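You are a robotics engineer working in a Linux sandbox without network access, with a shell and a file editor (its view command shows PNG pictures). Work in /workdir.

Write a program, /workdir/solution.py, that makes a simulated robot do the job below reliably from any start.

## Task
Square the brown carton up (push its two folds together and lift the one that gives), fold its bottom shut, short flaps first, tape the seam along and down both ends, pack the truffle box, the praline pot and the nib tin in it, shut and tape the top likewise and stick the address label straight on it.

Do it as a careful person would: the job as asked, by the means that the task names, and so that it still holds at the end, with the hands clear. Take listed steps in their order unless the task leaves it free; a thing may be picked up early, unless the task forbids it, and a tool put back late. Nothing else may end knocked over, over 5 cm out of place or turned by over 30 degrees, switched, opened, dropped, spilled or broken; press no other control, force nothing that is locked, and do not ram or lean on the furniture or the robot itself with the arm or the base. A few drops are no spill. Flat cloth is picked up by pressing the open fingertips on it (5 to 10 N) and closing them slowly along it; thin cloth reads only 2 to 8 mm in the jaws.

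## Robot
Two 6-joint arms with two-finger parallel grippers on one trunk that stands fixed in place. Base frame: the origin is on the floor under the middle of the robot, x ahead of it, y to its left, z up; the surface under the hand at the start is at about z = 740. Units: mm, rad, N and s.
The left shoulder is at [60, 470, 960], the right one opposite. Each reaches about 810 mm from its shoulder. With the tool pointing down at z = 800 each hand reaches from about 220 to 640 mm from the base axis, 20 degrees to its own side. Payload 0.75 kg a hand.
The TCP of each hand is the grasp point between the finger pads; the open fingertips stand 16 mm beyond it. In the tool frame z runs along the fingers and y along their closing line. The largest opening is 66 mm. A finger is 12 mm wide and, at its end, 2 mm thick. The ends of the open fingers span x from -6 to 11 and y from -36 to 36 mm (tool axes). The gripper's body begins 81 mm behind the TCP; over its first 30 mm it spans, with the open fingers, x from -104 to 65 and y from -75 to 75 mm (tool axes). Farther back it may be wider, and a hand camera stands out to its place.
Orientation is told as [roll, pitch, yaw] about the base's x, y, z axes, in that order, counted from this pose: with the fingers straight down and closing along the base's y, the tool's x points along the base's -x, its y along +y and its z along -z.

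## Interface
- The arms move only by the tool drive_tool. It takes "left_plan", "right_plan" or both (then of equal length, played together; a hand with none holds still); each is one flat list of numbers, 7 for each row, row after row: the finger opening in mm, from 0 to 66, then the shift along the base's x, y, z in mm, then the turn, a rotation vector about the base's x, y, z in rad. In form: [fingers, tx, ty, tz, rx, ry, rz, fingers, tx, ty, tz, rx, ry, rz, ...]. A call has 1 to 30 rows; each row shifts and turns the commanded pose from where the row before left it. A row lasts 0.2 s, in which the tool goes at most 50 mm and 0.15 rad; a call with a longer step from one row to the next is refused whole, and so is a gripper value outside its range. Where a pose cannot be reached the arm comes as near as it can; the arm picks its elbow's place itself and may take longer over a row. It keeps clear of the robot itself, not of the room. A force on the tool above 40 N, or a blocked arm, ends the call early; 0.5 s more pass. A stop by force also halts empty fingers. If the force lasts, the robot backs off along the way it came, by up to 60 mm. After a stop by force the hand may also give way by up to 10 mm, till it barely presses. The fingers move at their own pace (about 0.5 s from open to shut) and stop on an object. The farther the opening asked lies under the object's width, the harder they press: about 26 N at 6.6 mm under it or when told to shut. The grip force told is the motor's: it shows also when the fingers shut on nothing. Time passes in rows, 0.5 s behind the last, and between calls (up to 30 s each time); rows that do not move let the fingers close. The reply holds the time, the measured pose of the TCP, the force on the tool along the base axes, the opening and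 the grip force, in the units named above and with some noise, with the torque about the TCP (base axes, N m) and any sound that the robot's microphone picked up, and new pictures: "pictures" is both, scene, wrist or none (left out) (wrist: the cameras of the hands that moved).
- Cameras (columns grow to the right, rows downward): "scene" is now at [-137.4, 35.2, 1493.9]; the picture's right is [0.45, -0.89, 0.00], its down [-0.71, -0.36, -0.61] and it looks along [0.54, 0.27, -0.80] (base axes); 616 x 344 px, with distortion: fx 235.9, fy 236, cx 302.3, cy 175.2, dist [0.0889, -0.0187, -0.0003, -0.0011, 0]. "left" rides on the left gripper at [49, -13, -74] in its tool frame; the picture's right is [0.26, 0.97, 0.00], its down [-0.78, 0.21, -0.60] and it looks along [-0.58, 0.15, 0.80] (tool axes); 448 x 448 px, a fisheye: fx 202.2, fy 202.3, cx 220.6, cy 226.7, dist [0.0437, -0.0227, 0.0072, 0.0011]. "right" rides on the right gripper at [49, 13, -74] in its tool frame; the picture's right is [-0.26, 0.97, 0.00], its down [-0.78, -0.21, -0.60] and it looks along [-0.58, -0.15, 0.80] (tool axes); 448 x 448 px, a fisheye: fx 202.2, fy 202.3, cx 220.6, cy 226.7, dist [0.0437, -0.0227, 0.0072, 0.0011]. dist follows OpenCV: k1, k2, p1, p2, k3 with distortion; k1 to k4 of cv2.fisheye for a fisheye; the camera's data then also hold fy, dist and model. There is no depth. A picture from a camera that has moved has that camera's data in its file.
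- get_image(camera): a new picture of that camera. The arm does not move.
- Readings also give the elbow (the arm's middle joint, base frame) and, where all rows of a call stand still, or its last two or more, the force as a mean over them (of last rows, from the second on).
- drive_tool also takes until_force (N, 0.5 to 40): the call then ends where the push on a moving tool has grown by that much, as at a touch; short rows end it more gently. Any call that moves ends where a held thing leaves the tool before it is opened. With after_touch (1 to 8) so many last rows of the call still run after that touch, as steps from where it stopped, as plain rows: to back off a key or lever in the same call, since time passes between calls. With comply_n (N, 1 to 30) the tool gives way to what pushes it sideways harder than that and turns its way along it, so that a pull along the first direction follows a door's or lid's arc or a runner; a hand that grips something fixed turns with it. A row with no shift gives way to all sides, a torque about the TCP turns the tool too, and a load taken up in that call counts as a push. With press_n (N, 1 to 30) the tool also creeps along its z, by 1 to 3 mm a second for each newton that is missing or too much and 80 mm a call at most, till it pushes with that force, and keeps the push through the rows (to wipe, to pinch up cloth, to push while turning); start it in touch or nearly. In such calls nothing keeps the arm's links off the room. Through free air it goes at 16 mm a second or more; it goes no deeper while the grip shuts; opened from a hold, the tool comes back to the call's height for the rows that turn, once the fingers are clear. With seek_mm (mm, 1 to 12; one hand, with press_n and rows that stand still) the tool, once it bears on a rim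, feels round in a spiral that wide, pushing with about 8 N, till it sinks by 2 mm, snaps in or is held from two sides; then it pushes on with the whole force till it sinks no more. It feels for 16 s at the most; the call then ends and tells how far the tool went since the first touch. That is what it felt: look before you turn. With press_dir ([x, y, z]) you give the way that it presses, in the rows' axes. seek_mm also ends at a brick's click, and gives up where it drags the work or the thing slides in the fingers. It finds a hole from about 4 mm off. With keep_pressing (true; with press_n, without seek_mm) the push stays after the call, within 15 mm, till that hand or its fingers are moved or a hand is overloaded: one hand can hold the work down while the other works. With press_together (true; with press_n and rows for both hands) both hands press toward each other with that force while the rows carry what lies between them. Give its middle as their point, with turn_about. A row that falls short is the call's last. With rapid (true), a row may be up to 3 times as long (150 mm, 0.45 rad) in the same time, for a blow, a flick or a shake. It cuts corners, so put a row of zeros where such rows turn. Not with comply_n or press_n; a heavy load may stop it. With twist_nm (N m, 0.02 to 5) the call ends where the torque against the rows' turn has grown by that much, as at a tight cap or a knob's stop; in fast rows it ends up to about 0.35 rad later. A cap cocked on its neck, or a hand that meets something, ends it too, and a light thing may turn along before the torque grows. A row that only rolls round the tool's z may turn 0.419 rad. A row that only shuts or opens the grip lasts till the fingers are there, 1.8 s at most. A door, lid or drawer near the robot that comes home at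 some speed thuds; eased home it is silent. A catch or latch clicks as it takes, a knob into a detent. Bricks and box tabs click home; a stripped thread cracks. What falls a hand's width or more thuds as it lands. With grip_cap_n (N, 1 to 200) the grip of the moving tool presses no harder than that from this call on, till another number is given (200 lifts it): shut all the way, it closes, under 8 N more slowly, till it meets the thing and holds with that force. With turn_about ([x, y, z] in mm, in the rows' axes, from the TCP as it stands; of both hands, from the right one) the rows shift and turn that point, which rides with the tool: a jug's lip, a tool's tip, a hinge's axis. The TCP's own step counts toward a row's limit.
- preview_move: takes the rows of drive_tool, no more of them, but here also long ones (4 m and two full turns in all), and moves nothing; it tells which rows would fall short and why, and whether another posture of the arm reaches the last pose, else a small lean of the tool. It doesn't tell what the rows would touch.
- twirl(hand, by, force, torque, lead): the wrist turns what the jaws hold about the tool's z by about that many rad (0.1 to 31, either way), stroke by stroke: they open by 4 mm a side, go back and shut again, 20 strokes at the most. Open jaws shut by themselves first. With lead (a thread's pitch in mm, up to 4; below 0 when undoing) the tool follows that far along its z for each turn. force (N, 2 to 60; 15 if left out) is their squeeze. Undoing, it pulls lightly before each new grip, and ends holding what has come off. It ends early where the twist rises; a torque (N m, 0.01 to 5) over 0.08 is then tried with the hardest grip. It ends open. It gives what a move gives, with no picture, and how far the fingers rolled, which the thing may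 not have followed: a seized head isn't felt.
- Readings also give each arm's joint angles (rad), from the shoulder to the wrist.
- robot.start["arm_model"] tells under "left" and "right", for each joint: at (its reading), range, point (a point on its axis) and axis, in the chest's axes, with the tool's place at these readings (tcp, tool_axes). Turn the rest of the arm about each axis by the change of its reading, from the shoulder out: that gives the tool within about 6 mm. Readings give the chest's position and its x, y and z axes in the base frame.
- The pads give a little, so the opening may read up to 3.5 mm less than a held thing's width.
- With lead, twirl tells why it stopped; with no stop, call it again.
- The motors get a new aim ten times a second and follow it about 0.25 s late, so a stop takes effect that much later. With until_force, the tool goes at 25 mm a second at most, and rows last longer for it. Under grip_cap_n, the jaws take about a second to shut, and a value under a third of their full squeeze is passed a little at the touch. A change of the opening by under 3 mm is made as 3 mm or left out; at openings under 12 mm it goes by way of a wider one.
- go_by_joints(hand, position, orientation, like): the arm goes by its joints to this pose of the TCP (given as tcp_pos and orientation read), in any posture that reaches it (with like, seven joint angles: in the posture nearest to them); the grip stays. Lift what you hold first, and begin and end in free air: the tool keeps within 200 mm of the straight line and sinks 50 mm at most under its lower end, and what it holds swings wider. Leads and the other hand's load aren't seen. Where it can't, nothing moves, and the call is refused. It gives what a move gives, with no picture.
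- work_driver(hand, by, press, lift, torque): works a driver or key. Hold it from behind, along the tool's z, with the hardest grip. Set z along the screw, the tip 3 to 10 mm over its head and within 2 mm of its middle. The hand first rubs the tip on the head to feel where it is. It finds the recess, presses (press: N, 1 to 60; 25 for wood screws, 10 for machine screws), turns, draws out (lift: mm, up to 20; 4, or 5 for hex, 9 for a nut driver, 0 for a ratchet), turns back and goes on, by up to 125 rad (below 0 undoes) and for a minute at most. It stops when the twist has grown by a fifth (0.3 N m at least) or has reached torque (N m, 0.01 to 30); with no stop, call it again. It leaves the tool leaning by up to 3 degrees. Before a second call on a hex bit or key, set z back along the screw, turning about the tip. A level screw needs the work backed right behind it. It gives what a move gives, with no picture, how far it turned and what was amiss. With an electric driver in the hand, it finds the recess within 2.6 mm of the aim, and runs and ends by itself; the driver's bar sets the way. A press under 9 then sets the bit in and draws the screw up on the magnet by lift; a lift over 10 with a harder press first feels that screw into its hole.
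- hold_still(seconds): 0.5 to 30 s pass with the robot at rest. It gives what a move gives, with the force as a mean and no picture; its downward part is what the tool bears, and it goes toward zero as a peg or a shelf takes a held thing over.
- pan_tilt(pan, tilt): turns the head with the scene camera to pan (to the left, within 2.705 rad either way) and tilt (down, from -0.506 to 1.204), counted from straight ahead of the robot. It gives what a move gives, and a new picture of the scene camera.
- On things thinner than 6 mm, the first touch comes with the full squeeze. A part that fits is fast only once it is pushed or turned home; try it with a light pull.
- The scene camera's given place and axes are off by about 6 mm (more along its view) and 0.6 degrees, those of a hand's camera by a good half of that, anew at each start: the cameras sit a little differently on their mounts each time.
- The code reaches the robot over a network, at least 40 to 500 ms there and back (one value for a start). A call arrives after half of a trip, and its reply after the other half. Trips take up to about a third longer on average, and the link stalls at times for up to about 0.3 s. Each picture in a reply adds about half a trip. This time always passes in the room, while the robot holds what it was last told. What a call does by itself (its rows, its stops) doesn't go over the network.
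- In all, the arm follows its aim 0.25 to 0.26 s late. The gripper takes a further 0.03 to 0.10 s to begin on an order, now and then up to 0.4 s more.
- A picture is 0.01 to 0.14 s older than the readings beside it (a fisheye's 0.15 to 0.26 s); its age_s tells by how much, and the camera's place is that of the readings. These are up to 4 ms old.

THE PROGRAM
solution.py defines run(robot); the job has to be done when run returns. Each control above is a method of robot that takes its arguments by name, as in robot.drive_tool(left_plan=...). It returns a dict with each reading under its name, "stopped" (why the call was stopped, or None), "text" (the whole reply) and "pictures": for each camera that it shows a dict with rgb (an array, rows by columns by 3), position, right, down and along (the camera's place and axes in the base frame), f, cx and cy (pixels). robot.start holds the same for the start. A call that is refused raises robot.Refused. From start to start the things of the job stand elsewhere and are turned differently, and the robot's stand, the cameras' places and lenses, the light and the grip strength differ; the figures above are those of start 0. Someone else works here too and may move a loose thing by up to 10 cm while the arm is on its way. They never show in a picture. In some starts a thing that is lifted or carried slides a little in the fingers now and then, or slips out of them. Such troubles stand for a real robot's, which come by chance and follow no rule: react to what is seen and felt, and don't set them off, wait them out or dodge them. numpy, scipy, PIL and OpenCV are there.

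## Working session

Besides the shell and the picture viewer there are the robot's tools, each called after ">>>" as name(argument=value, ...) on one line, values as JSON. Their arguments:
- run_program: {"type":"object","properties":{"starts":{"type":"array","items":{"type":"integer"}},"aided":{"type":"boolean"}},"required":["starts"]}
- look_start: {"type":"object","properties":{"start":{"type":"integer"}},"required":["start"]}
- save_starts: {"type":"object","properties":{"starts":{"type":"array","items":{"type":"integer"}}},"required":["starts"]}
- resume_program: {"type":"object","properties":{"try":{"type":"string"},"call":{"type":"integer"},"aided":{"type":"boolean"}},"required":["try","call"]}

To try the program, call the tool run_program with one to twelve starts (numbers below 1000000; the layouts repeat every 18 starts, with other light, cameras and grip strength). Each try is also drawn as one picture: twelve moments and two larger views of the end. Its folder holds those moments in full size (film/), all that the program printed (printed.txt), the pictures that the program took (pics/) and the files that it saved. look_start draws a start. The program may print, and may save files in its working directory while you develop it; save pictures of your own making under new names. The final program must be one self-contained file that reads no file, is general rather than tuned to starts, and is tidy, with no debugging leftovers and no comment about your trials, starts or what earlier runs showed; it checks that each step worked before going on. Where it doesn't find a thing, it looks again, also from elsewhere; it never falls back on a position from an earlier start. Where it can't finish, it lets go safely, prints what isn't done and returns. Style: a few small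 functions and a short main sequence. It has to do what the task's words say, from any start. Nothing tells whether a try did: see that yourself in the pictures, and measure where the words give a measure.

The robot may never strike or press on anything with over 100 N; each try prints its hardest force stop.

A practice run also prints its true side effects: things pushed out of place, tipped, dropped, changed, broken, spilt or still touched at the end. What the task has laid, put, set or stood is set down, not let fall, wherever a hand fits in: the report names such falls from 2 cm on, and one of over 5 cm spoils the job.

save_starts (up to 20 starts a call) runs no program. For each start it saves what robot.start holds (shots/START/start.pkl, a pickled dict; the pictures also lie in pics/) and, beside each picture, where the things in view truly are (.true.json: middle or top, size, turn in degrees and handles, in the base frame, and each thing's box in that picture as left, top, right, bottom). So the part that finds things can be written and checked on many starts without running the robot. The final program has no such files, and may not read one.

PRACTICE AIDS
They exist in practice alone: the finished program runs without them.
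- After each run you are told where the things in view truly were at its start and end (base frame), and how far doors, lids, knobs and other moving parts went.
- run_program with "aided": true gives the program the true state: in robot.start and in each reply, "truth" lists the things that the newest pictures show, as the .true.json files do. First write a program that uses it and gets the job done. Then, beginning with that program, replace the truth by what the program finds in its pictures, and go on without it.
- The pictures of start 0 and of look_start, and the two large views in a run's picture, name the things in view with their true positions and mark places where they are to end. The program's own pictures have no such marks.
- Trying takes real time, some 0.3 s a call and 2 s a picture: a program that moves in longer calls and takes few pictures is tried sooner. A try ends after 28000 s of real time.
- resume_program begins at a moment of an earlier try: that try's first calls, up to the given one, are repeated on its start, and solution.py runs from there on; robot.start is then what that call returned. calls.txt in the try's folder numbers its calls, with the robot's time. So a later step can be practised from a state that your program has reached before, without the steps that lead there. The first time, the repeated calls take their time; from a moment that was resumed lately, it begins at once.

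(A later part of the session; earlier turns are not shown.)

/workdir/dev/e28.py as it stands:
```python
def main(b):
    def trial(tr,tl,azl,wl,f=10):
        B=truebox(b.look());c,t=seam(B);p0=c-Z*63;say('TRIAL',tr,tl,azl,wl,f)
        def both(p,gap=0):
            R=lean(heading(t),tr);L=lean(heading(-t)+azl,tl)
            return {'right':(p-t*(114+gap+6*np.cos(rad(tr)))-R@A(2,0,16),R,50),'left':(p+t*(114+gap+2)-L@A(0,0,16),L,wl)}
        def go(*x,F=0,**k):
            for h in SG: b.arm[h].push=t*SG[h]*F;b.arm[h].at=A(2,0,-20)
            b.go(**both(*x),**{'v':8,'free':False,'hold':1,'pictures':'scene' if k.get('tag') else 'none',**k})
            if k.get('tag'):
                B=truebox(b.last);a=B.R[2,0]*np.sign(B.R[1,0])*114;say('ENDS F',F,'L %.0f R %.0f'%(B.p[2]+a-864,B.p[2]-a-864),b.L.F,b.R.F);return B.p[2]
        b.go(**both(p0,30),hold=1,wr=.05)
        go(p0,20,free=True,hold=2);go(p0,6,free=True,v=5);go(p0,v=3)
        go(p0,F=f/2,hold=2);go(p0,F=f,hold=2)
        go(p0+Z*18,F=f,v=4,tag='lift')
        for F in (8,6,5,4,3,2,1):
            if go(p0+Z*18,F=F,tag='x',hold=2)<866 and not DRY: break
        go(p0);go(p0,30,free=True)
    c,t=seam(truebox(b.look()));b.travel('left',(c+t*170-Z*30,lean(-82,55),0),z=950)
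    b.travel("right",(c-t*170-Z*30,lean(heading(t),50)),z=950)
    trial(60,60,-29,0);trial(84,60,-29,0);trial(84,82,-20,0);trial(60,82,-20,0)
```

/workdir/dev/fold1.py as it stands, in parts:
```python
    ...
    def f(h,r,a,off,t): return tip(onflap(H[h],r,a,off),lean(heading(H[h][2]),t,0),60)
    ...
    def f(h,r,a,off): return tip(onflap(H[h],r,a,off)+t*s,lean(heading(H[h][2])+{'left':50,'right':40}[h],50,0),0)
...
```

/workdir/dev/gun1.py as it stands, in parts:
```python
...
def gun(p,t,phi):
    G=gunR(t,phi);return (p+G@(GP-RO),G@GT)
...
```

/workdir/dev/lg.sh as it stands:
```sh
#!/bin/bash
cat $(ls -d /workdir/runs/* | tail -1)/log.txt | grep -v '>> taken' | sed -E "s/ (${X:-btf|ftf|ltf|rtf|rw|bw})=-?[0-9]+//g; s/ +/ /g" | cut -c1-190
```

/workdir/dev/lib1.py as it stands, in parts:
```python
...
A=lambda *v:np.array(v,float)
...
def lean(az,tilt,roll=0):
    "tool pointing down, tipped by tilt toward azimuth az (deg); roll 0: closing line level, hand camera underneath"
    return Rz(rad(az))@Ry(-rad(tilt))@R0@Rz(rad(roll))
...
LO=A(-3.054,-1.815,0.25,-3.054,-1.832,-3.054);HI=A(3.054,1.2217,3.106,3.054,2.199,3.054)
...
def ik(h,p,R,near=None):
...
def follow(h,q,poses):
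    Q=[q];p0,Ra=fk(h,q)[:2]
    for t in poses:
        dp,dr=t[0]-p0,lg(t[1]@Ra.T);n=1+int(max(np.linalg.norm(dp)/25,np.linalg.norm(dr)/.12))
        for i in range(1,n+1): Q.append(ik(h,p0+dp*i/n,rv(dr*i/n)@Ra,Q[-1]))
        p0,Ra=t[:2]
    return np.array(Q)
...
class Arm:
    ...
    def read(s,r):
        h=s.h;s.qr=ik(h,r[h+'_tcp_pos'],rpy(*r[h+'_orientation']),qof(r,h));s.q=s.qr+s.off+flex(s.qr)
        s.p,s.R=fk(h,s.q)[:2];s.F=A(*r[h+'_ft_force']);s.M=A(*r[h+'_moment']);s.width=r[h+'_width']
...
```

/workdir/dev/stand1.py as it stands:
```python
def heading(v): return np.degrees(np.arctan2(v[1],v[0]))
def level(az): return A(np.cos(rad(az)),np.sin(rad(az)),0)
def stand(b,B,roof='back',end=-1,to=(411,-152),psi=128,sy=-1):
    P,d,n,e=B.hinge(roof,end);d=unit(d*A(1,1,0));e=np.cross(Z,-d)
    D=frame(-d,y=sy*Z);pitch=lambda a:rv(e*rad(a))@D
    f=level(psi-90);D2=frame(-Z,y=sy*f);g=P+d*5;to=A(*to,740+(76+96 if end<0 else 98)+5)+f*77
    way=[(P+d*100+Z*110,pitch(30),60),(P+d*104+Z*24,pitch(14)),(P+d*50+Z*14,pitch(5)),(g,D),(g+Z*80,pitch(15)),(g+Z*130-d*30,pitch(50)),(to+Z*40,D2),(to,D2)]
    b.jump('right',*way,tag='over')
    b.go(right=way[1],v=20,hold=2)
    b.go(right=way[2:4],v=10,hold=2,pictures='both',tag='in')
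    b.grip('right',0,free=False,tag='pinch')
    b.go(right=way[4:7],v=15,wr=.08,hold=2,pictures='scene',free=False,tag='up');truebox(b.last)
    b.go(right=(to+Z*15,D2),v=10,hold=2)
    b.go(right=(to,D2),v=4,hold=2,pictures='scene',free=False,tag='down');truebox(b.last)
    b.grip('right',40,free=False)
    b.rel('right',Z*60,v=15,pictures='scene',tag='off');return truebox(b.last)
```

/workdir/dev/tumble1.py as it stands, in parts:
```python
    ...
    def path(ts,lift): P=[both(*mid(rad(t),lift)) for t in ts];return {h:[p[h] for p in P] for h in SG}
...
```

```bash
cd /workdir
python3 - <<'EOF'
s=open('dev/e28.py').read()
s=s.replace("(8,6,5,4,3,2,1)","(6,4,3,2,1)").replace("lean(-82,55),0)","lean(-46,84),0)").replace("lean(heading(t),50)),z=950)","lean(heading(t),70)),z=950)")
s=s.replace("trial(60,60,-29,0);trial(84,60,-29,0);trial(84,82,-20,0);trial(60,82,-20,0)","trial(78,85,4,0);trial(72,78,4,0);trial(66,80,18,0);trial(78,72,4,0)")
open('dev/e28.py','w').write(s)
EOF
cat dev/box1.py dev/stand1.py dev/fold1.py dev/gun1.py dev/e28.py | dev/mk.sh && Q=1 python3 dev/dry.py 042 13 2>&1 | awk 'NR%10==0' | tail; python3 dev/dry.py 042 13 2>&1 | tail -3
```

```text
      q [ 1.2   0.75  1.94 -2.75  1.06  2.97] [ 0.13  1.06  1.06  1.1   1.88 -2.25]
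      q [ 1.22  0.63  2.07 -2.7   0.95  2.95] [ 0.09  1.06  0.97  1.02  1.88 -2.21]
      q [ 1.2   0.63  1.96 -2.69  0.84  2.9 ] [ 0.14  0.97  1.1   1.04  1.83 -2.22]
      q [ 1.31  0.69  1.85 -2.26  0.96  2.68] [ 0.15  0.91  1.13  0.96  1.77 -2.22]
      q [ 1.2   0.61  1.96 -2.65  0.73  2.87] [ 0.12  1.07  1.04  1.1   1.89 -2.24]
      q [ 1.19  0.62  1.94 -2.65  0.72  2.86] [ 0.13  1.06  1.06  1.1   1.88 -2.25]
ok
```

>>> resume_program(try="042_start0", call=160, aided=true)

```text
start 0: the program ran to its end; ended at 480 s after 66 calls; force stops 0; side effects: none; picture: runs/049_start0/film.png
truly, at the start (base frame, mm): truffle box middle [578.0, 88.0, 757.0], turned 3.0 degrees; brown carton inside top [438.0, -55.0, 818.0], turned -90.0 degrees; praline pot middle [405.0, 134.0, 773.0], turned 6.0 degrees; nib tin middle [380.0, 346.0, 776.0], turned 5.0 degrees; address label middle [615.0, 200.0, 815.0], turned -90.0 degrees; brown carton left bottom flap middle [398.0, -20.0, 748.0], turned to 0.0 degrees (shut 90.0, open 0.0); brown carton front bottom flap middle [394.0, -55.0, 742.0], turned to 0.0 degrees (shut 90.0, open 0.0); brown carton back bottom flap middle [394.0, -205.0, 751.0], turned to 0.0 degrees (shut 90.0, open 0.0); brown carton left wall middle [480.0, -20.0, 748.0], turned to 2.0 degrees (shut 90.0, open 0.0); brown carton back wall middle [480.0, -205.0, 751.0], turned to 178.0 degrees (shut 90.0, open 0.0); brown carton left top flap middle [562.0, -20.0, 748.0], turned to 0.0 degrees (shut 90.0, open 0.0); brown carton front top flap middle [566.0, -55.0, 742.0], turned to 0.0 degrees (shut 90.0, open 0.0)
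truly, at the end (base frame, mm): brown carton middle [341.0, -159.0, 864.0], turned -51.0 degrees; truffle box middle [578.0, 88.0, 757.0], turned 3.0 degrees; brown carton inside top [400.0, -110.0, 906.0], turned -51.0 degrees; praline pot middle [405.0, 134.0, 773.0], turned 6.0 degrees; nib tin middle [380.0, 346.0, 776.0], turned 5.0 degrees; address label middle [615.0, 200.0, 815.0], turned -90.0 degrees; brown carton left wall middle [330.0, -24.0, 864.0], turned to 89.5 degrees (shut 90.0, open 0.0); brown carton right wall middle [471.0, -197.0, 864.0], turned to 89.5 degrees (shut 90.0, open 0.0); brown carton left top flap middle [330.0, -24.0, 782.0], turned to 0.0 degrees (shut 90.0, open 0.0); brown carton right top flap middle [471.0, -197.0, 782.0], turned to -0.0 degrees (shut 90.0, open 0.0); brown carton left bottom flap middle [354.0, -53.0, 908.0], turned to 89.9 degrees (shut 90.0, open 0.0); brown carton right bottom flap middle [447.0, -167.0, 908.0], turned to 89.9 degrees (shut 90.0, open 0.0); brown carton front bottom flap middle [370.0, -134.0, 912.0], turned to 90.1 degrees (shut 90.0, open 0.0); brown carton back bottom flap middle [431.0, -86.0, 912.0], turned to 90.2 degrees (shut 90.0, open 0.0); brown carton back wall middle [460.0, -62.0, 864.0], turned to 90.5 degrees (shut 90.0, open 0.0); brown carton front top flap middle [341.0, -158.0, 778.0], turned to 0.7 degrees (shut 90.0, open 0.0)
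truly, parts that move: brown carton left bottom flap turns from 90 (shut) to 0 (open) degrees: 0 at the start, 0 to 90 on the way, 89.9 at the end; brown carton front bottom flap turns from 90 (shut) to 0 (open) degrees: 0 at the start, 0 to 90.2 on the way, 90.1 at the end; brown carton back bottom flap turns from 90 (shut) to 0 (open) degrees: 0 at the start, 0 to 90.3 on the way, 90.2 at the end; brown carton left wall turns from 90 (shut) to 0 (open) degrees: 2 at the start, 2 to 89.5 on the way, 89.5 at the end; brown carton back wall turns from 90 (shut) to 0 (open) degrees: 178 at the start, 90.5 to 178 on the way, 90.5 at the end; brown carton left top flap turns from 90 (shut) to 0 (open) degrees: 0 at the start, 0 to 0 on the way, 0 at the end; brown carton front top flap turns from 90 (shut) to 0 (open) degrees: 0 at the start, 0 to 0.7 on the way, 0.7 at the end; brown carton right wall turns from 90 (shut) to 0 (open) degrees: 89.5 at the start, 89.5 to 89.5 on the way, 89.5 at the end
```

```bash
cd /workdir && dev/lg.sh | grep -E 'TRIAL|ENDS|>>|Error' | cut -c1-140
```

```text
TRIAL 78 85 4 0 10
ENDS F 10 L 15 R 20 [-7.1 5. -9.1] [ 19.2 -11.9 -5.1]
ENDS F 6 L 16 R 21 [-3.2 2.2 -7.7] [14. -6.3 -4.9]
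ENDS F 4 L 17 R 20 [-2. -0.9 -8. ] [12.4 -3.8 -4.5]
ENDS F 3 L 17 R 20 [-1.9 -1.8 -7. ] [ 8.4 -3.4 -5. ]
ENDS F 2 L 17 R 19 [-0.9 -2.5 -6.8] [13.1 -2. -4.5]
ENDS F 1 L 13 R 13 [ 0.5 -2.5 -6.1] [ 7.3 -0.4 -5. ]
TRIAL 72 78 4 0 10
ENDS F 10 L 15 R 20 [-6.2 6.6 -9.2] [ 16.6 -13.4 -4.5]
ENDS F 6 L 17 R 21 [-3. -0.6 -7.1] [11. -5.7 -3. ]
ENDS F 4 L 18 R 20 [-2.3 -0.7 -7.3] [10.3 -4.3 -3.8]
ENDS F 3 L 19 R 18 [ 0.4 -2.8 -6.6] [ 2.6 -3.3 -3.1]
ENDS F 2 L 19 R -1 [ 0.6 -4. -4.5] [ 9.4 -1. -3.3]
ENDS F 1 L 19 R -1 [ 0.4 -1.7 -3.9] [13. 0.6 -3.3]
TRIAL 66 80 18 0 10
ENDS F 10 L 16 R 13 [-8.4 5.2 -8.2] [ 13.5 -13.4 -4.7]
ENDS F 6 L 16 R 8 [-4.2 0.5 -6.9] [11. -6.2 -3.4]
ENDS F 4 L 15 R 3 [-2.9 -0.7 -7. ] [16.1 -3.3 -4. ]
ENDS F 3 L 16 R -0 [-2.2 -1.1 -6.6] [ 8.1 -2.7 -3.9]
ENDS F 2 L 16 R -0 [-0.5 -1.1 -4.1] [ 6.1 -1.2 -3.3]
ENDS F 1 L 15 R -1 [-1.5 -0.1 -6. ] [13.8 0.9 -4.2]
TRIAL 78 72 4 0 10
ENDS F 10 L 13 R 19 [-6.6 5.3 -7.8] [ 20. -10.4 -5.5]
ENDS F 6 L 7 R 21 [-3.2 2.5 -6.7] [ 6.5 -6.8 -3.1]
ENDS F 4 L -1 R 20 [-2.7 0.7 -5.9] [ 4.9 -4.2 -2.8]
ENDS F 3 L -1 R 20 [-0.7 -0.2 -7.4] [ 4.2 -3.5 -3.5]
ENDS F 2 L -1 R 20 [ 0.3 -2.1 -6.1] [10.6 -0.8 -3.7]
ENDS F 1 L -1 R 20 [-0.8 -2.1 -5.8] [ 4.7 0.5 -2.5]
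```

```bash
cd /workdir
cat > /tmp/s.py <<'EOF'
import sys;sys.path.insert(0,'/workdir/dev')
from lib1 import *
exec(open('/workdir/dev/box1.py').read());exec(open('/workdir/dev/stand1.py').read());exec(open('/workdir/dev/gun1.py').read())
def marg(h,P):
    Q=follow(h,ik(h,*P[0][:2]),P);m=np.minimum(Q-LO,HI-Q).min(0);m[2]=Q[:,2].min()-.2;return m,Q[:,4].min()
def tapeway(c,t):
    e=c-t*114;f=c+t*114
    W=[(e-t*35-Z*48,45),(e-t*12-Z*48,45),(e-t*13+Z*15,45)]+[(e+t*s+Z*12,P) for s,P in((12,35),(50,28),(85,20),(130,0),(175,-25),(218,-48))]+[(f+t*14+Z*13,-52),(f+t*12-Z*52,-52),(f+t*14-Z*52,-33),(f+t*45-Z*50,-30),(f+t*45+Z*40,-30)]
    return [gun(p,t,P) for p,P in W]
for az in (122,128,134):
 for cx,cy in((411,-152),(395,-152),(380,-152),(395,-130),(380,-130),(395,-175)):
    t=level(az);o='%d %d %d'%(az,cx,cy)
    for z in(914,840):
        m,q5=marg('right',tapeway(A(cx,cy,z),t));o+=' | tape %.2f(q%d) q5min %.2f'%(m.min(),m.argmin()+1,q5)
    p=A(cx,cy,814);R=lean(az,84);m,_=marg('right',[(p-t*g-R[:,2]*16,R) for g in(114,134)]);o+=' | flipR %.2f(q%d)'%(m.min(),m.argmin()+1)
    R=lean(az+185,84,-12);m,_=marg('left',[(p+t*g-R[:,2]*16,R) for g in(114,134)]);o+=' L %.2f(q%d)'%(m.min(),m.argmin()+1)
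    print(o)
EOF
python3 /tmp/s.py
```

```text
122 411 -152 | tape 0.01(q3) q5min 0.92 | tape 0.27(q2) q5min 0.68 | flipR 0.05(q2) L 0.02(q6)
122 395 -152 | tape 0.01(q3) q5min 0.91 | tape 0.27(q2) q5min 0.67 | flipR 0.10(q2) L 0.01(q6)
122 380 -152 | tape 0.01(q3) q5min 0.90 | tape 0.28(q2) q5min 0.66 | flipR 0.14(q2) L -0.00(q6)
122 395 -130 | tape 0.01(q3) q5min 0.90 | tape 0.01(q3) q5min 0.67 | flipR 0.09(q2) L 0.04(q6)
122 380 -130 | tape 0.01(q3) q5min 0.89 | tape 0.01(q3) q5min 0.66 | flipR 0.14(q2) L 0.03(q6)
122 395 -175 | tape 0.39(q5) q5min 0.92 | tape 0.38(q2) q5min 0.68 | flipR 0.10(q2) L -0.02(q6)
128 411 -152 | tape 0.50(q5) q5min 0.95 | tape 0.43(q2) q5min 0.71 | flipR -0.08(q2) L -0.08(q6)
128 395 -152 | tape 0.48(q5) q5min 0.94 | tape 0.43(q2) q5min 0.70 | flipR -0.01(q2) L -0.08(q6)
128 380 -152 | tape 0.45(q5) q5min 0.93 | tape 0.43(q2) q5min 0.69 | flipR 0.05(q2) L -0.11(q6)
128 395 -130 | tape 0.25(q3) q5min 0.94 | tape 0.33(q2) q5min 0.70 | flipR -0.02(q2) L -0.05(q6)
128 380 -130 | tape 0.25(q3) q5min 0.93 | tape 0.33(q2) q5min 0.69 | flipR 0.04(q2) L -0.05(q6)
128 395 -175 | tape 0.52(q5) q5min 0.94 | tape 0.49(q2) q5min 0.70 | flipR -0.00(q2) L -0.07(q6)
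134 411 -152 | tape 0.38(q2) q5min 0.96 | tape 0.31(q2) q5min 0.72 | flipR -0.35(q2) L -0.02(q6)
134 395 -152 | tape 0.46(q2) q5min 0.96 | tape 0.38(q2) q5min 0.71 | flipR -0.17(q2) L -0.01(q6)
134 380 -152 | tape 0.52(q2) q5min 0.95 | tape 0.43(q2) q5min 0.71 | flipR -0.07(q2) L -0.01(q6)
134 395 -130 | tape 0.47(q2) q5min 0.96 | tape 0.38(q2) q5min 0.72 | flipR -0.19(q2) L -0.06(q6)
134 380 -130 | tape 0.53(q5) q5min 0.95 | tape 0.44(q2) q5min 0.71 | flipR -0.09(q2) L -0.06(q6)
134 395 -175 | tape 0.45(q2) q5min 0.95 | tape 0.36(q2) q5min 0.70 | flipR -0.15(q2) L 0.04(q6)
```

```bash
cd /workdir; ls dev; ls runs | tail -5
```

```text
box1.py
cam.py
dry.py
e1.py
e10.py
e11.py
e12.py
e13.py
e14.py
e15.py
e16.py
e17.py
e18.py
e19.py
e2.py
e20.py
e21.py
e22.py
e23.py
e24.py
e25.py
e26.py
e27.py
e28.py
e3.py
e4.py
e5.py
e6.py
e7.py
e8.py
e9.py
fit0.py
fit1.py
flip1.py
fold1.py
gun1.py
layouts.py
lg.sh
lib0.py
lib1.py
mk.sh
mont.py
open1.py
plot.py
pnp0.py
servo0.py
servo1.py
show.py
stand1.py
tc.py
tumble1.py
zl.py
045_start0
046_start0
047_start0
048_start0
049_start0
```

```bash
cd /workdir; cat dev/lib1.py
```

```text
import numpy as np, cv2, json, pickle
from scipy.spatial.transform import Rotation as Rot
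np.set_printoptions(precision=2,suppress=True,linewidth=200)
R0=np.diag([-1.,1,-1])
A=lambda *v:np.array(v,float)
X,Y,Z=np.eye(3)
rad=np.radians
def rv(v): return Rot.from_rotvec(v).as_matrix()
def lg(R): return Rot.from_matrix(R).as_rotvec()
def Rx(a): c,s=np.cos(a),np.sin(a); return np.array([[1,0,0],[0,c,-s],[0,s,c]])
def Ry(a): c,s=np.cos(a),np.sin(a); return np.array([[c,0,s],[0,1,0],[-s,0,c]])
def Rz(a): c,s=np.cos(a),np.sin(a); return np.array([[c,-s,0],[s,c,0],[0,0,1]])
def rpy(r,p,y): return Rz(y)@Ry(p)@Rx(r)@R0
def to_rpy(R): return Rot.from_matrix(R@R0).as_euler('xyz')
def unit(v): v=np.array(v,float); return v/np.linalg.norm(v)
def frame(z,y=None,x=None):
    z=unit(z)
    if y is None: y=np.cross(z,x)
    y=np.array(y,float);y=unit(y-z*(y@z))
    return np.c_[np.cross(y,z),y,z]
def lean(az,tilt,roll=0):
    "tool pointing down, tipped by tilt toward azimuth az (deg); roll 0: closing line level, hand camera underneath"
    return Rz(rad(az))@Ry(-rad(tilt))@R0@Rz(rad(roll))
SG={'left':-1,'right':1}
UP,BEND,FORE,HAND=305.9,0.1961,300.,200.
LO=A(-3.054,-1.815,0.25,-3.054,-1.832,-3.054);HI=A(3.054,1.2217,3.106,3.054,2.199,3.054)
def sh(h): return A(60,-470*SG[h],960)
def fk(h,q):
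    s=SG[h];B=Rz(s*q[0])
    e=sh(h)+(B@Ry(q[1]+BEND))[:,2]*UP; F=B@Ry(q[1]+q[2]); w=e+F[:,2]*FORE
    R=F@Rz(s*q[3])@Ry(q[4])@Rz(s*q[5])
    return w+R[:,2]*HAND,R,e,w
def wrap(a): return (a+np.pi)%(2*np.pi)-np.pi
def ik(h,p,R,near=None):
    s=SG[h];w=np.array(p,float)-R[:,2]*HAND-sh(h);d=np.linalg.norm(w)
    az=np.arctan2(w[1],w[0]);el=np.arccos(w[2]/d);d=min(d,UP+FORE-.01)
    q2=el-np.arccos((UP**2+d*d-FORE**2)/(2*UP*d))-BEND
    q3=np.pi-np.arccos((UP**2+FORE**2-d*d)/(2*UP*FORE))+BEND
    M=(Rz(az)@Ry(q2+q3)).T@R
    a,b,c=np.arctan2(M[1,2],M[0,2]),np.arccos(np.clip(M[2,2],-1,1)),np.arctan2(M[2,1],-M[2,0])
    Q=[A(s*az,q2,q3,s*a,b,s*c),A(s*az,q2,q3,wrap(s*a+np.pi),-b,wrap(s*c+np.pi))]
    if near is None: return Q[0]
    return min((near+wrap(q-near) for q in Q),key=lambda q:abs(q-near).sum())
def jac(h,q):
    s=SG[h];B=Rz(s*q[0]);F=B@Ry(q[1]+q[2]);p,R,e,w=fk(h,q)
    ax=[A(0,0,s),B[:,1],B[:,1],s*F[:,2],(F@Rz(s*q[3]))[:,1],s*R[:,2]];o=[sh(h),sh(h),e,e,w,w]
    return np.array([np.r_[np.cross(a,p-b)/1000,a] for a,b in zip(ax,o)]).T
def margin(q): return float(np.min(np.minimum(q-LO,HI-q)))
def follow(h,q,poses):
    Q=[q];p0,Ra=fk(h,q)[:2]
    for t in poses:
        dp,dr=t[0]-p0,lg(t[1]@Ra.T);n=1+int(max(np.linalg.norm(dp)/25,np.linalg.norm(dr)/.12))
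        for i in range(1,n+1): Q.append(ik(h,p0+dp*i/n,rv(dr*i/n)@Ra,Q[-1]))
        p0,Ra=t[:2]
    return np.array(Q)
def branch(h,poses,now):
    q=ik(h,*poses[0][:2]);alt=A(*q[:3],wrap(q[3]+np.pi),-q[4],wrap(q[5]+np.pi))
    return max((q,alt),key=lambda q:min(.15,np.minimum(follow(h,q,poses)-LO,HI-follow(h,q,poses))[:,3:].min())-.005*abs(q-now).sum())
def qof(r,h): return np.delete(np.array(r[h+'_joint angles'],float),2)
def levers(q):
    a,b=np.sin(q[1]+BEND),np.sin(q[1]+q[2]);cb=np.cos(q[1]+q[2])
    t=np.sin(q[4])*np.cos(q[3])*cb+np.cos(q[4])*b
    return a,b,t,-np.sin(q[4])*np.sin(q[3])*b,np.cos(q[4])*np.cos(q[3])*b+np.sin(q[4])*cb
def flex(q):
    a,b,t,r,w=levers(q); return A(0,-7.3*a-3.6*b-2.6*t,-8*b+3.4*t,-3*r,-3*w,0)/1000
def sag(q):
    a,b,t,r,w=levers(q); return A(0,a+17.5*b+1.2*t,10.2*b+10*t,9*r,0,0)/1000
K=A(43,265,227,12,37,10)
FRIC=A(1.5,13,5,3,3,3)/1000
CAL0={'right':A(0.0201,0.0204,-0.009,-0.0836,0.0182,-0.0175),'left':A(0.0064,0.0199,-0.0009,0.0169,-0.044,0.0422)}
LOG=open('log.txt','w') if __name__!='lib1' else None
def say(*a): print(*a,file=LOG,flush=True)
class Arm:
    def __init__(s,h,r,off):
        s.h=h;s.soft=.003;s.off=off;s.push=np.zeros(3);s.at=np.zeros(3);s.weight=0;s.com=np.zeros(3);s.dir=np.zeros(6);s.w=float(r[h+'_width']) if r[h+'_finger_force']<8 else 0.;s.read(r);s.sync()
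    def read(s,r):
        h=s.h;s.qr=ik(h,r[h+'_tcp_pos'],rpy(*r[h+'_orientation']),qof(r,h));s.q=s.qr+s.off+flex(s.qr)
        s.p,s.R=fk(h,s.q)[:2];s.F=A(*r[h+'_ft_force']);s.M=A(*r[h+'_moment']);s.width=r[h+'_width']
    def sync(s,measured=False):
        s.aim=s.q.copy();s.cmd=fk(s.h,s.qr if measured else s.qr-sag(s.qr)+FRIC*s.dir)[:2]
    @property
    def goal(s): return fk(s.h,s.aim)[:2]
    def row(s,q):
        s.dir=np.clip(s.dir+(q-s.aim)/s.soft,-1,1);s.aim=q
        R=fk(s.h,q)[1];g=Z*s.weight;W=np.r_[s.push+g,(np.cross(R@s.at,s.push)+np.cross(R@s.com,g))/1000]
        p,R=fk(s.h,q-s.off-flex(q)-sag(q)+FRIC*s.dir+jac(s.h,q).T@W/K)[:2]
        d=np.r_[p-s.cmd[0],lg(R@s.cmd[1].T)];d/=max(1,np.linalg.norm(d[:3])/49.5,np.linalg.norm(d[3:])/.149)
        s.cmd=(s.cmd[0]+d[:3],rv(d[3:])@s.cmd[1]);return [s.w,*d]
def truth_line(r):
    T={t['name'].replace('brown carton','bc'):t for t in r.get('truth') or []};o=[]
    for n,t in sorted(T.items()):
        if 'now' in t and abs(t['now'])>2.5 and 'back wall' not in n and 'right wall' not in n: o.append('%s=%.0f'%(''.join(w[0] for w in n.split()[1:]),t['now']))
    for n in WATCH:
        if n in T: t=T[n];o.append('%s %s y%.0f t%s'%(n,np.array(t.get('centre',t.get('top'))).astype(int),t['yaw'],t.get('tilt','')))
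    return ' '.join(o)
WATCH=['bc','bc inside']
HULL=[(0,36,16),(0,-36,16),(62,25,-62),(62,-25,-62),(-104,22,-95),(-104,-22,-95),(25,75,-72),(25,-75,-72),(-25,75,-72),(-25,-75,-72)]
class Bot:
    def __init__(s,robot,cal=CAL0):
        s.r=robot;s.last=dict(robot.start);s.log=[s.last];s.T={}
        s.arm={h:Arm(h,robot.start,cal[h]) for h in SG};s.L,s.R=s.arm['left'],s.arm['right'];s.n0=0
        for t in robot.start.get('truth') or []: s.T[t['name']]=t
    def keep(s,r):
        r=dict(r);s.last=r;s.log.append(r)
        for h,a in s.arm.items():
            if h+'_tcp_pos' in r: a.read(r);r['q_'+h]=a.q;r['qr_'+h]=a.qr;r['qc_'+h]=ik(h,*a.cmd,a.qr);r['dir_'+h]=a.dir.copy()
        for t in r.get('truth') or []: s.T[t['name']]=t
        for l in r['text'].split('\n'):
            if not l.startswith(('left_','right_','time_s','chest','head pan','stops so','left joints','right joints','pictures')) and l: say('   >>',l[:230])
        return r
    def save(s): pickle.dump(s.log,open('log.pkl','wb'))
    def look(s,cam='scene',tag=''):
        s.keep(s.r.get_image(camera=cam));s.last['tag']=tag;say(len(s.log)-1,'look',cam,tag,truth_line(s.last));return s.last
    def go(s,v=30,wr=0.11,hold=0,tag='',joints=False,free=True,then=None,gain=.8,**kw):
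        "targets: (p,R[,width]) or a list of them"
        tg={h:kw.pop(h) for h in SG if h in kw};tg={h:t if isinstance(t,list) else [t] for h,t in tg.items()}
        rows={h:[] for h in tg};bad={}
        for k in range(len(next(iter(tg.values())))):
            seg={};n=1
            for h,t in tg.items():
                a=s.arm[h];p0,Ra=a.goal;dp=np.array(t[k][0],float)-p0;dr=lg(t[k][1]@Ra.T)
                if len(t[k])>2: a.w=t[k][2]
                seg[h]=(p0,Ra,dp,dr,a.aim.copy(),branch(h,t[k:]+(then or {}).get(h,[]),a.aim) if joints else 0);n=max(n,int(np.ceil(max(np.linalg.norm(dp)/v,np.linalg.norm(dr)/wr)-1e-6)))
                if joints: n=max(n,int(np.ceil(np.linalg.norm(seg[h][5]-a.aim)/wr)))
            for h,(p0,Ra,dp,dr,qa,qb) in seg.items():
                a=s.arm[h]
                for i in range(1,n+1):
                    q=qa+(qb-qa)*i/n if joints else ik(h,p0+dp*i/n,rv(dr*i/n)@Ra,a.aim)
                    if margin(q-a.off)<0 or q[2]>2.8: bad[h]=q
                    if len(tg[h][k])>3: a.push=a.push+(tg[h][k][3]-a.push)/(n-i+1)
                    rows[h].append(a.row(q))
        if bad: raise RuntimeError('limits %s %s'%(tag,bad))
        for h in tg: rows[h]+=[[s.arm[h].w]+[0]*6]*hold
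        N=len(rows[h])
        for i in range(0,N,30):
            k=dict(kw)
            if i+30<N: k.pop('pictures',None)
            r=s.keep(s.r.drive_tool(**{h+'_plan':[float(x) for r in rows[h][i:i+30] for x in r] for h in tg},**k));r['tag']=tag
            cut=r['stopped'] or 'out of reach' in r['text']
            if cut: break
        if cut and 'left the tool' not in r['text'] and 'until_force' not in kw: s.go=None
        o=''
        for h in tg:
            a=s.arm[h];p,R=a.goal
            o+=' %s %s e%s %.1fd F%s w%.1f'%(h[0].upper(),np.round(a.p).astype(int),np.round(a.p-p,1),np.degrees(np.linalg.norm(lg(a.R@R.T))),np.round(a.F).astype(int),a.width)
            if cut: a.sync(True)
            elif free is True or free==h: a.cmd=(a.cmd[0]+gain*(a.p-p),rv(.75*gain*lg(a.R@R.T))@a.cmd[1])
        say(len(s.log)-1,tag,'t%.0f'%r['time_s'],o,'|',truth_line(r) if kw.get('pictures') else '');return r
    def jump(s,h,*poses,**kw):
        "to the first pose by the joints, in the posture that suits the others"
        a=s.arm[h];q=branch(h,poses,a.aim)
        if q[4]*a.aim[4]<0 or min(abs(q[4]),abs(a.aim[4]))<.2:
            qc=q-a.off-flex(q)-sag(q);p,R=fk(h,qc)[:2]
            s.keep(s.r.go_by_joints(hand=h,position=[*map(float,p)],orientation=[*map(float,to_rpy(R))],like=[*map(float,np.insert(qc,2,0))]))
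            a.aim=q;a.cmd=(p,R);a.dir*=0
            return s.go(**{h:poses[0]},**{"hold":1,**kw})
        return s.go(**{h:poses[0]},joints=True,then={h:list(poses)},**kw)
    def travel(s,h,pose,z=1010,load=(),step=.1,tag='travel',**kw):
        a=s.arm[h];q0=a.aim;q1=ik(h,*pose[:2]);pts=np.array([*HULL,*load]);way=[q0]
        if len(pose)>2: a.w=pose[2]
        def lifted(q):
            q=q.copy()
            while (lambda p,R:p[2]+(pts@R[2]).min())(*fk(h,q)[:2])<z and q[1]>-1: q[1]-=.01
            return q
        n=2+int(abs(q1-q0).max()/.15);way=np.array([q0]+[lifted(q0+(q1-q0)*k) for k in np.linspace(0,1,n)]+[q1])
        d=np.r_[0,np.cumsum([max(np.linalg.norm(v-u)/step,np.linalg.norm(fk(h,v)[0]-fk(h,u)[0])/30) for u,v in zip(way,way[1:])])]
        Q=np.array([np.interp(np.linspace(0,d[-1],2+int(d[-1]))[1:],d,c) for c in way.T]).T
        if margin(q1-a.off)<0: raise RuntimeError('limits %s %s %s'%(tag,h,q1))
        rows=[a.row(q) for q in Q]
        while len(rows)>0:
            r=s.keep(s.r.drive_tool(**{h+'_plan':[float(x) for r in rows[:30] for x in r]}));rows=rows[30:]
            if r['stopped'] or 'out of reach' in r['text']: raise RuntimeError('stopped')
        return s.go(**{h:pose},hold=1,tag=tag,**kw)
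    def wait(s,t): s.keep(s.r.hold_still(seconds=t))
    def grip(s,h,w,n=4,**kw): return s.go(**{h:(*s.arm[h].goal,w)},hold=n-1,**kw)
    def rel(s,h,d,**kw): p,R=s.arm[h].goal;return s.go(**{h:(p+d,R)},**kw)
def run(robot):
    b=Bot(robot)
    try: main(b)
    except Exception:
        import traceback;say(traceback.format_exc())
    b.save()
```

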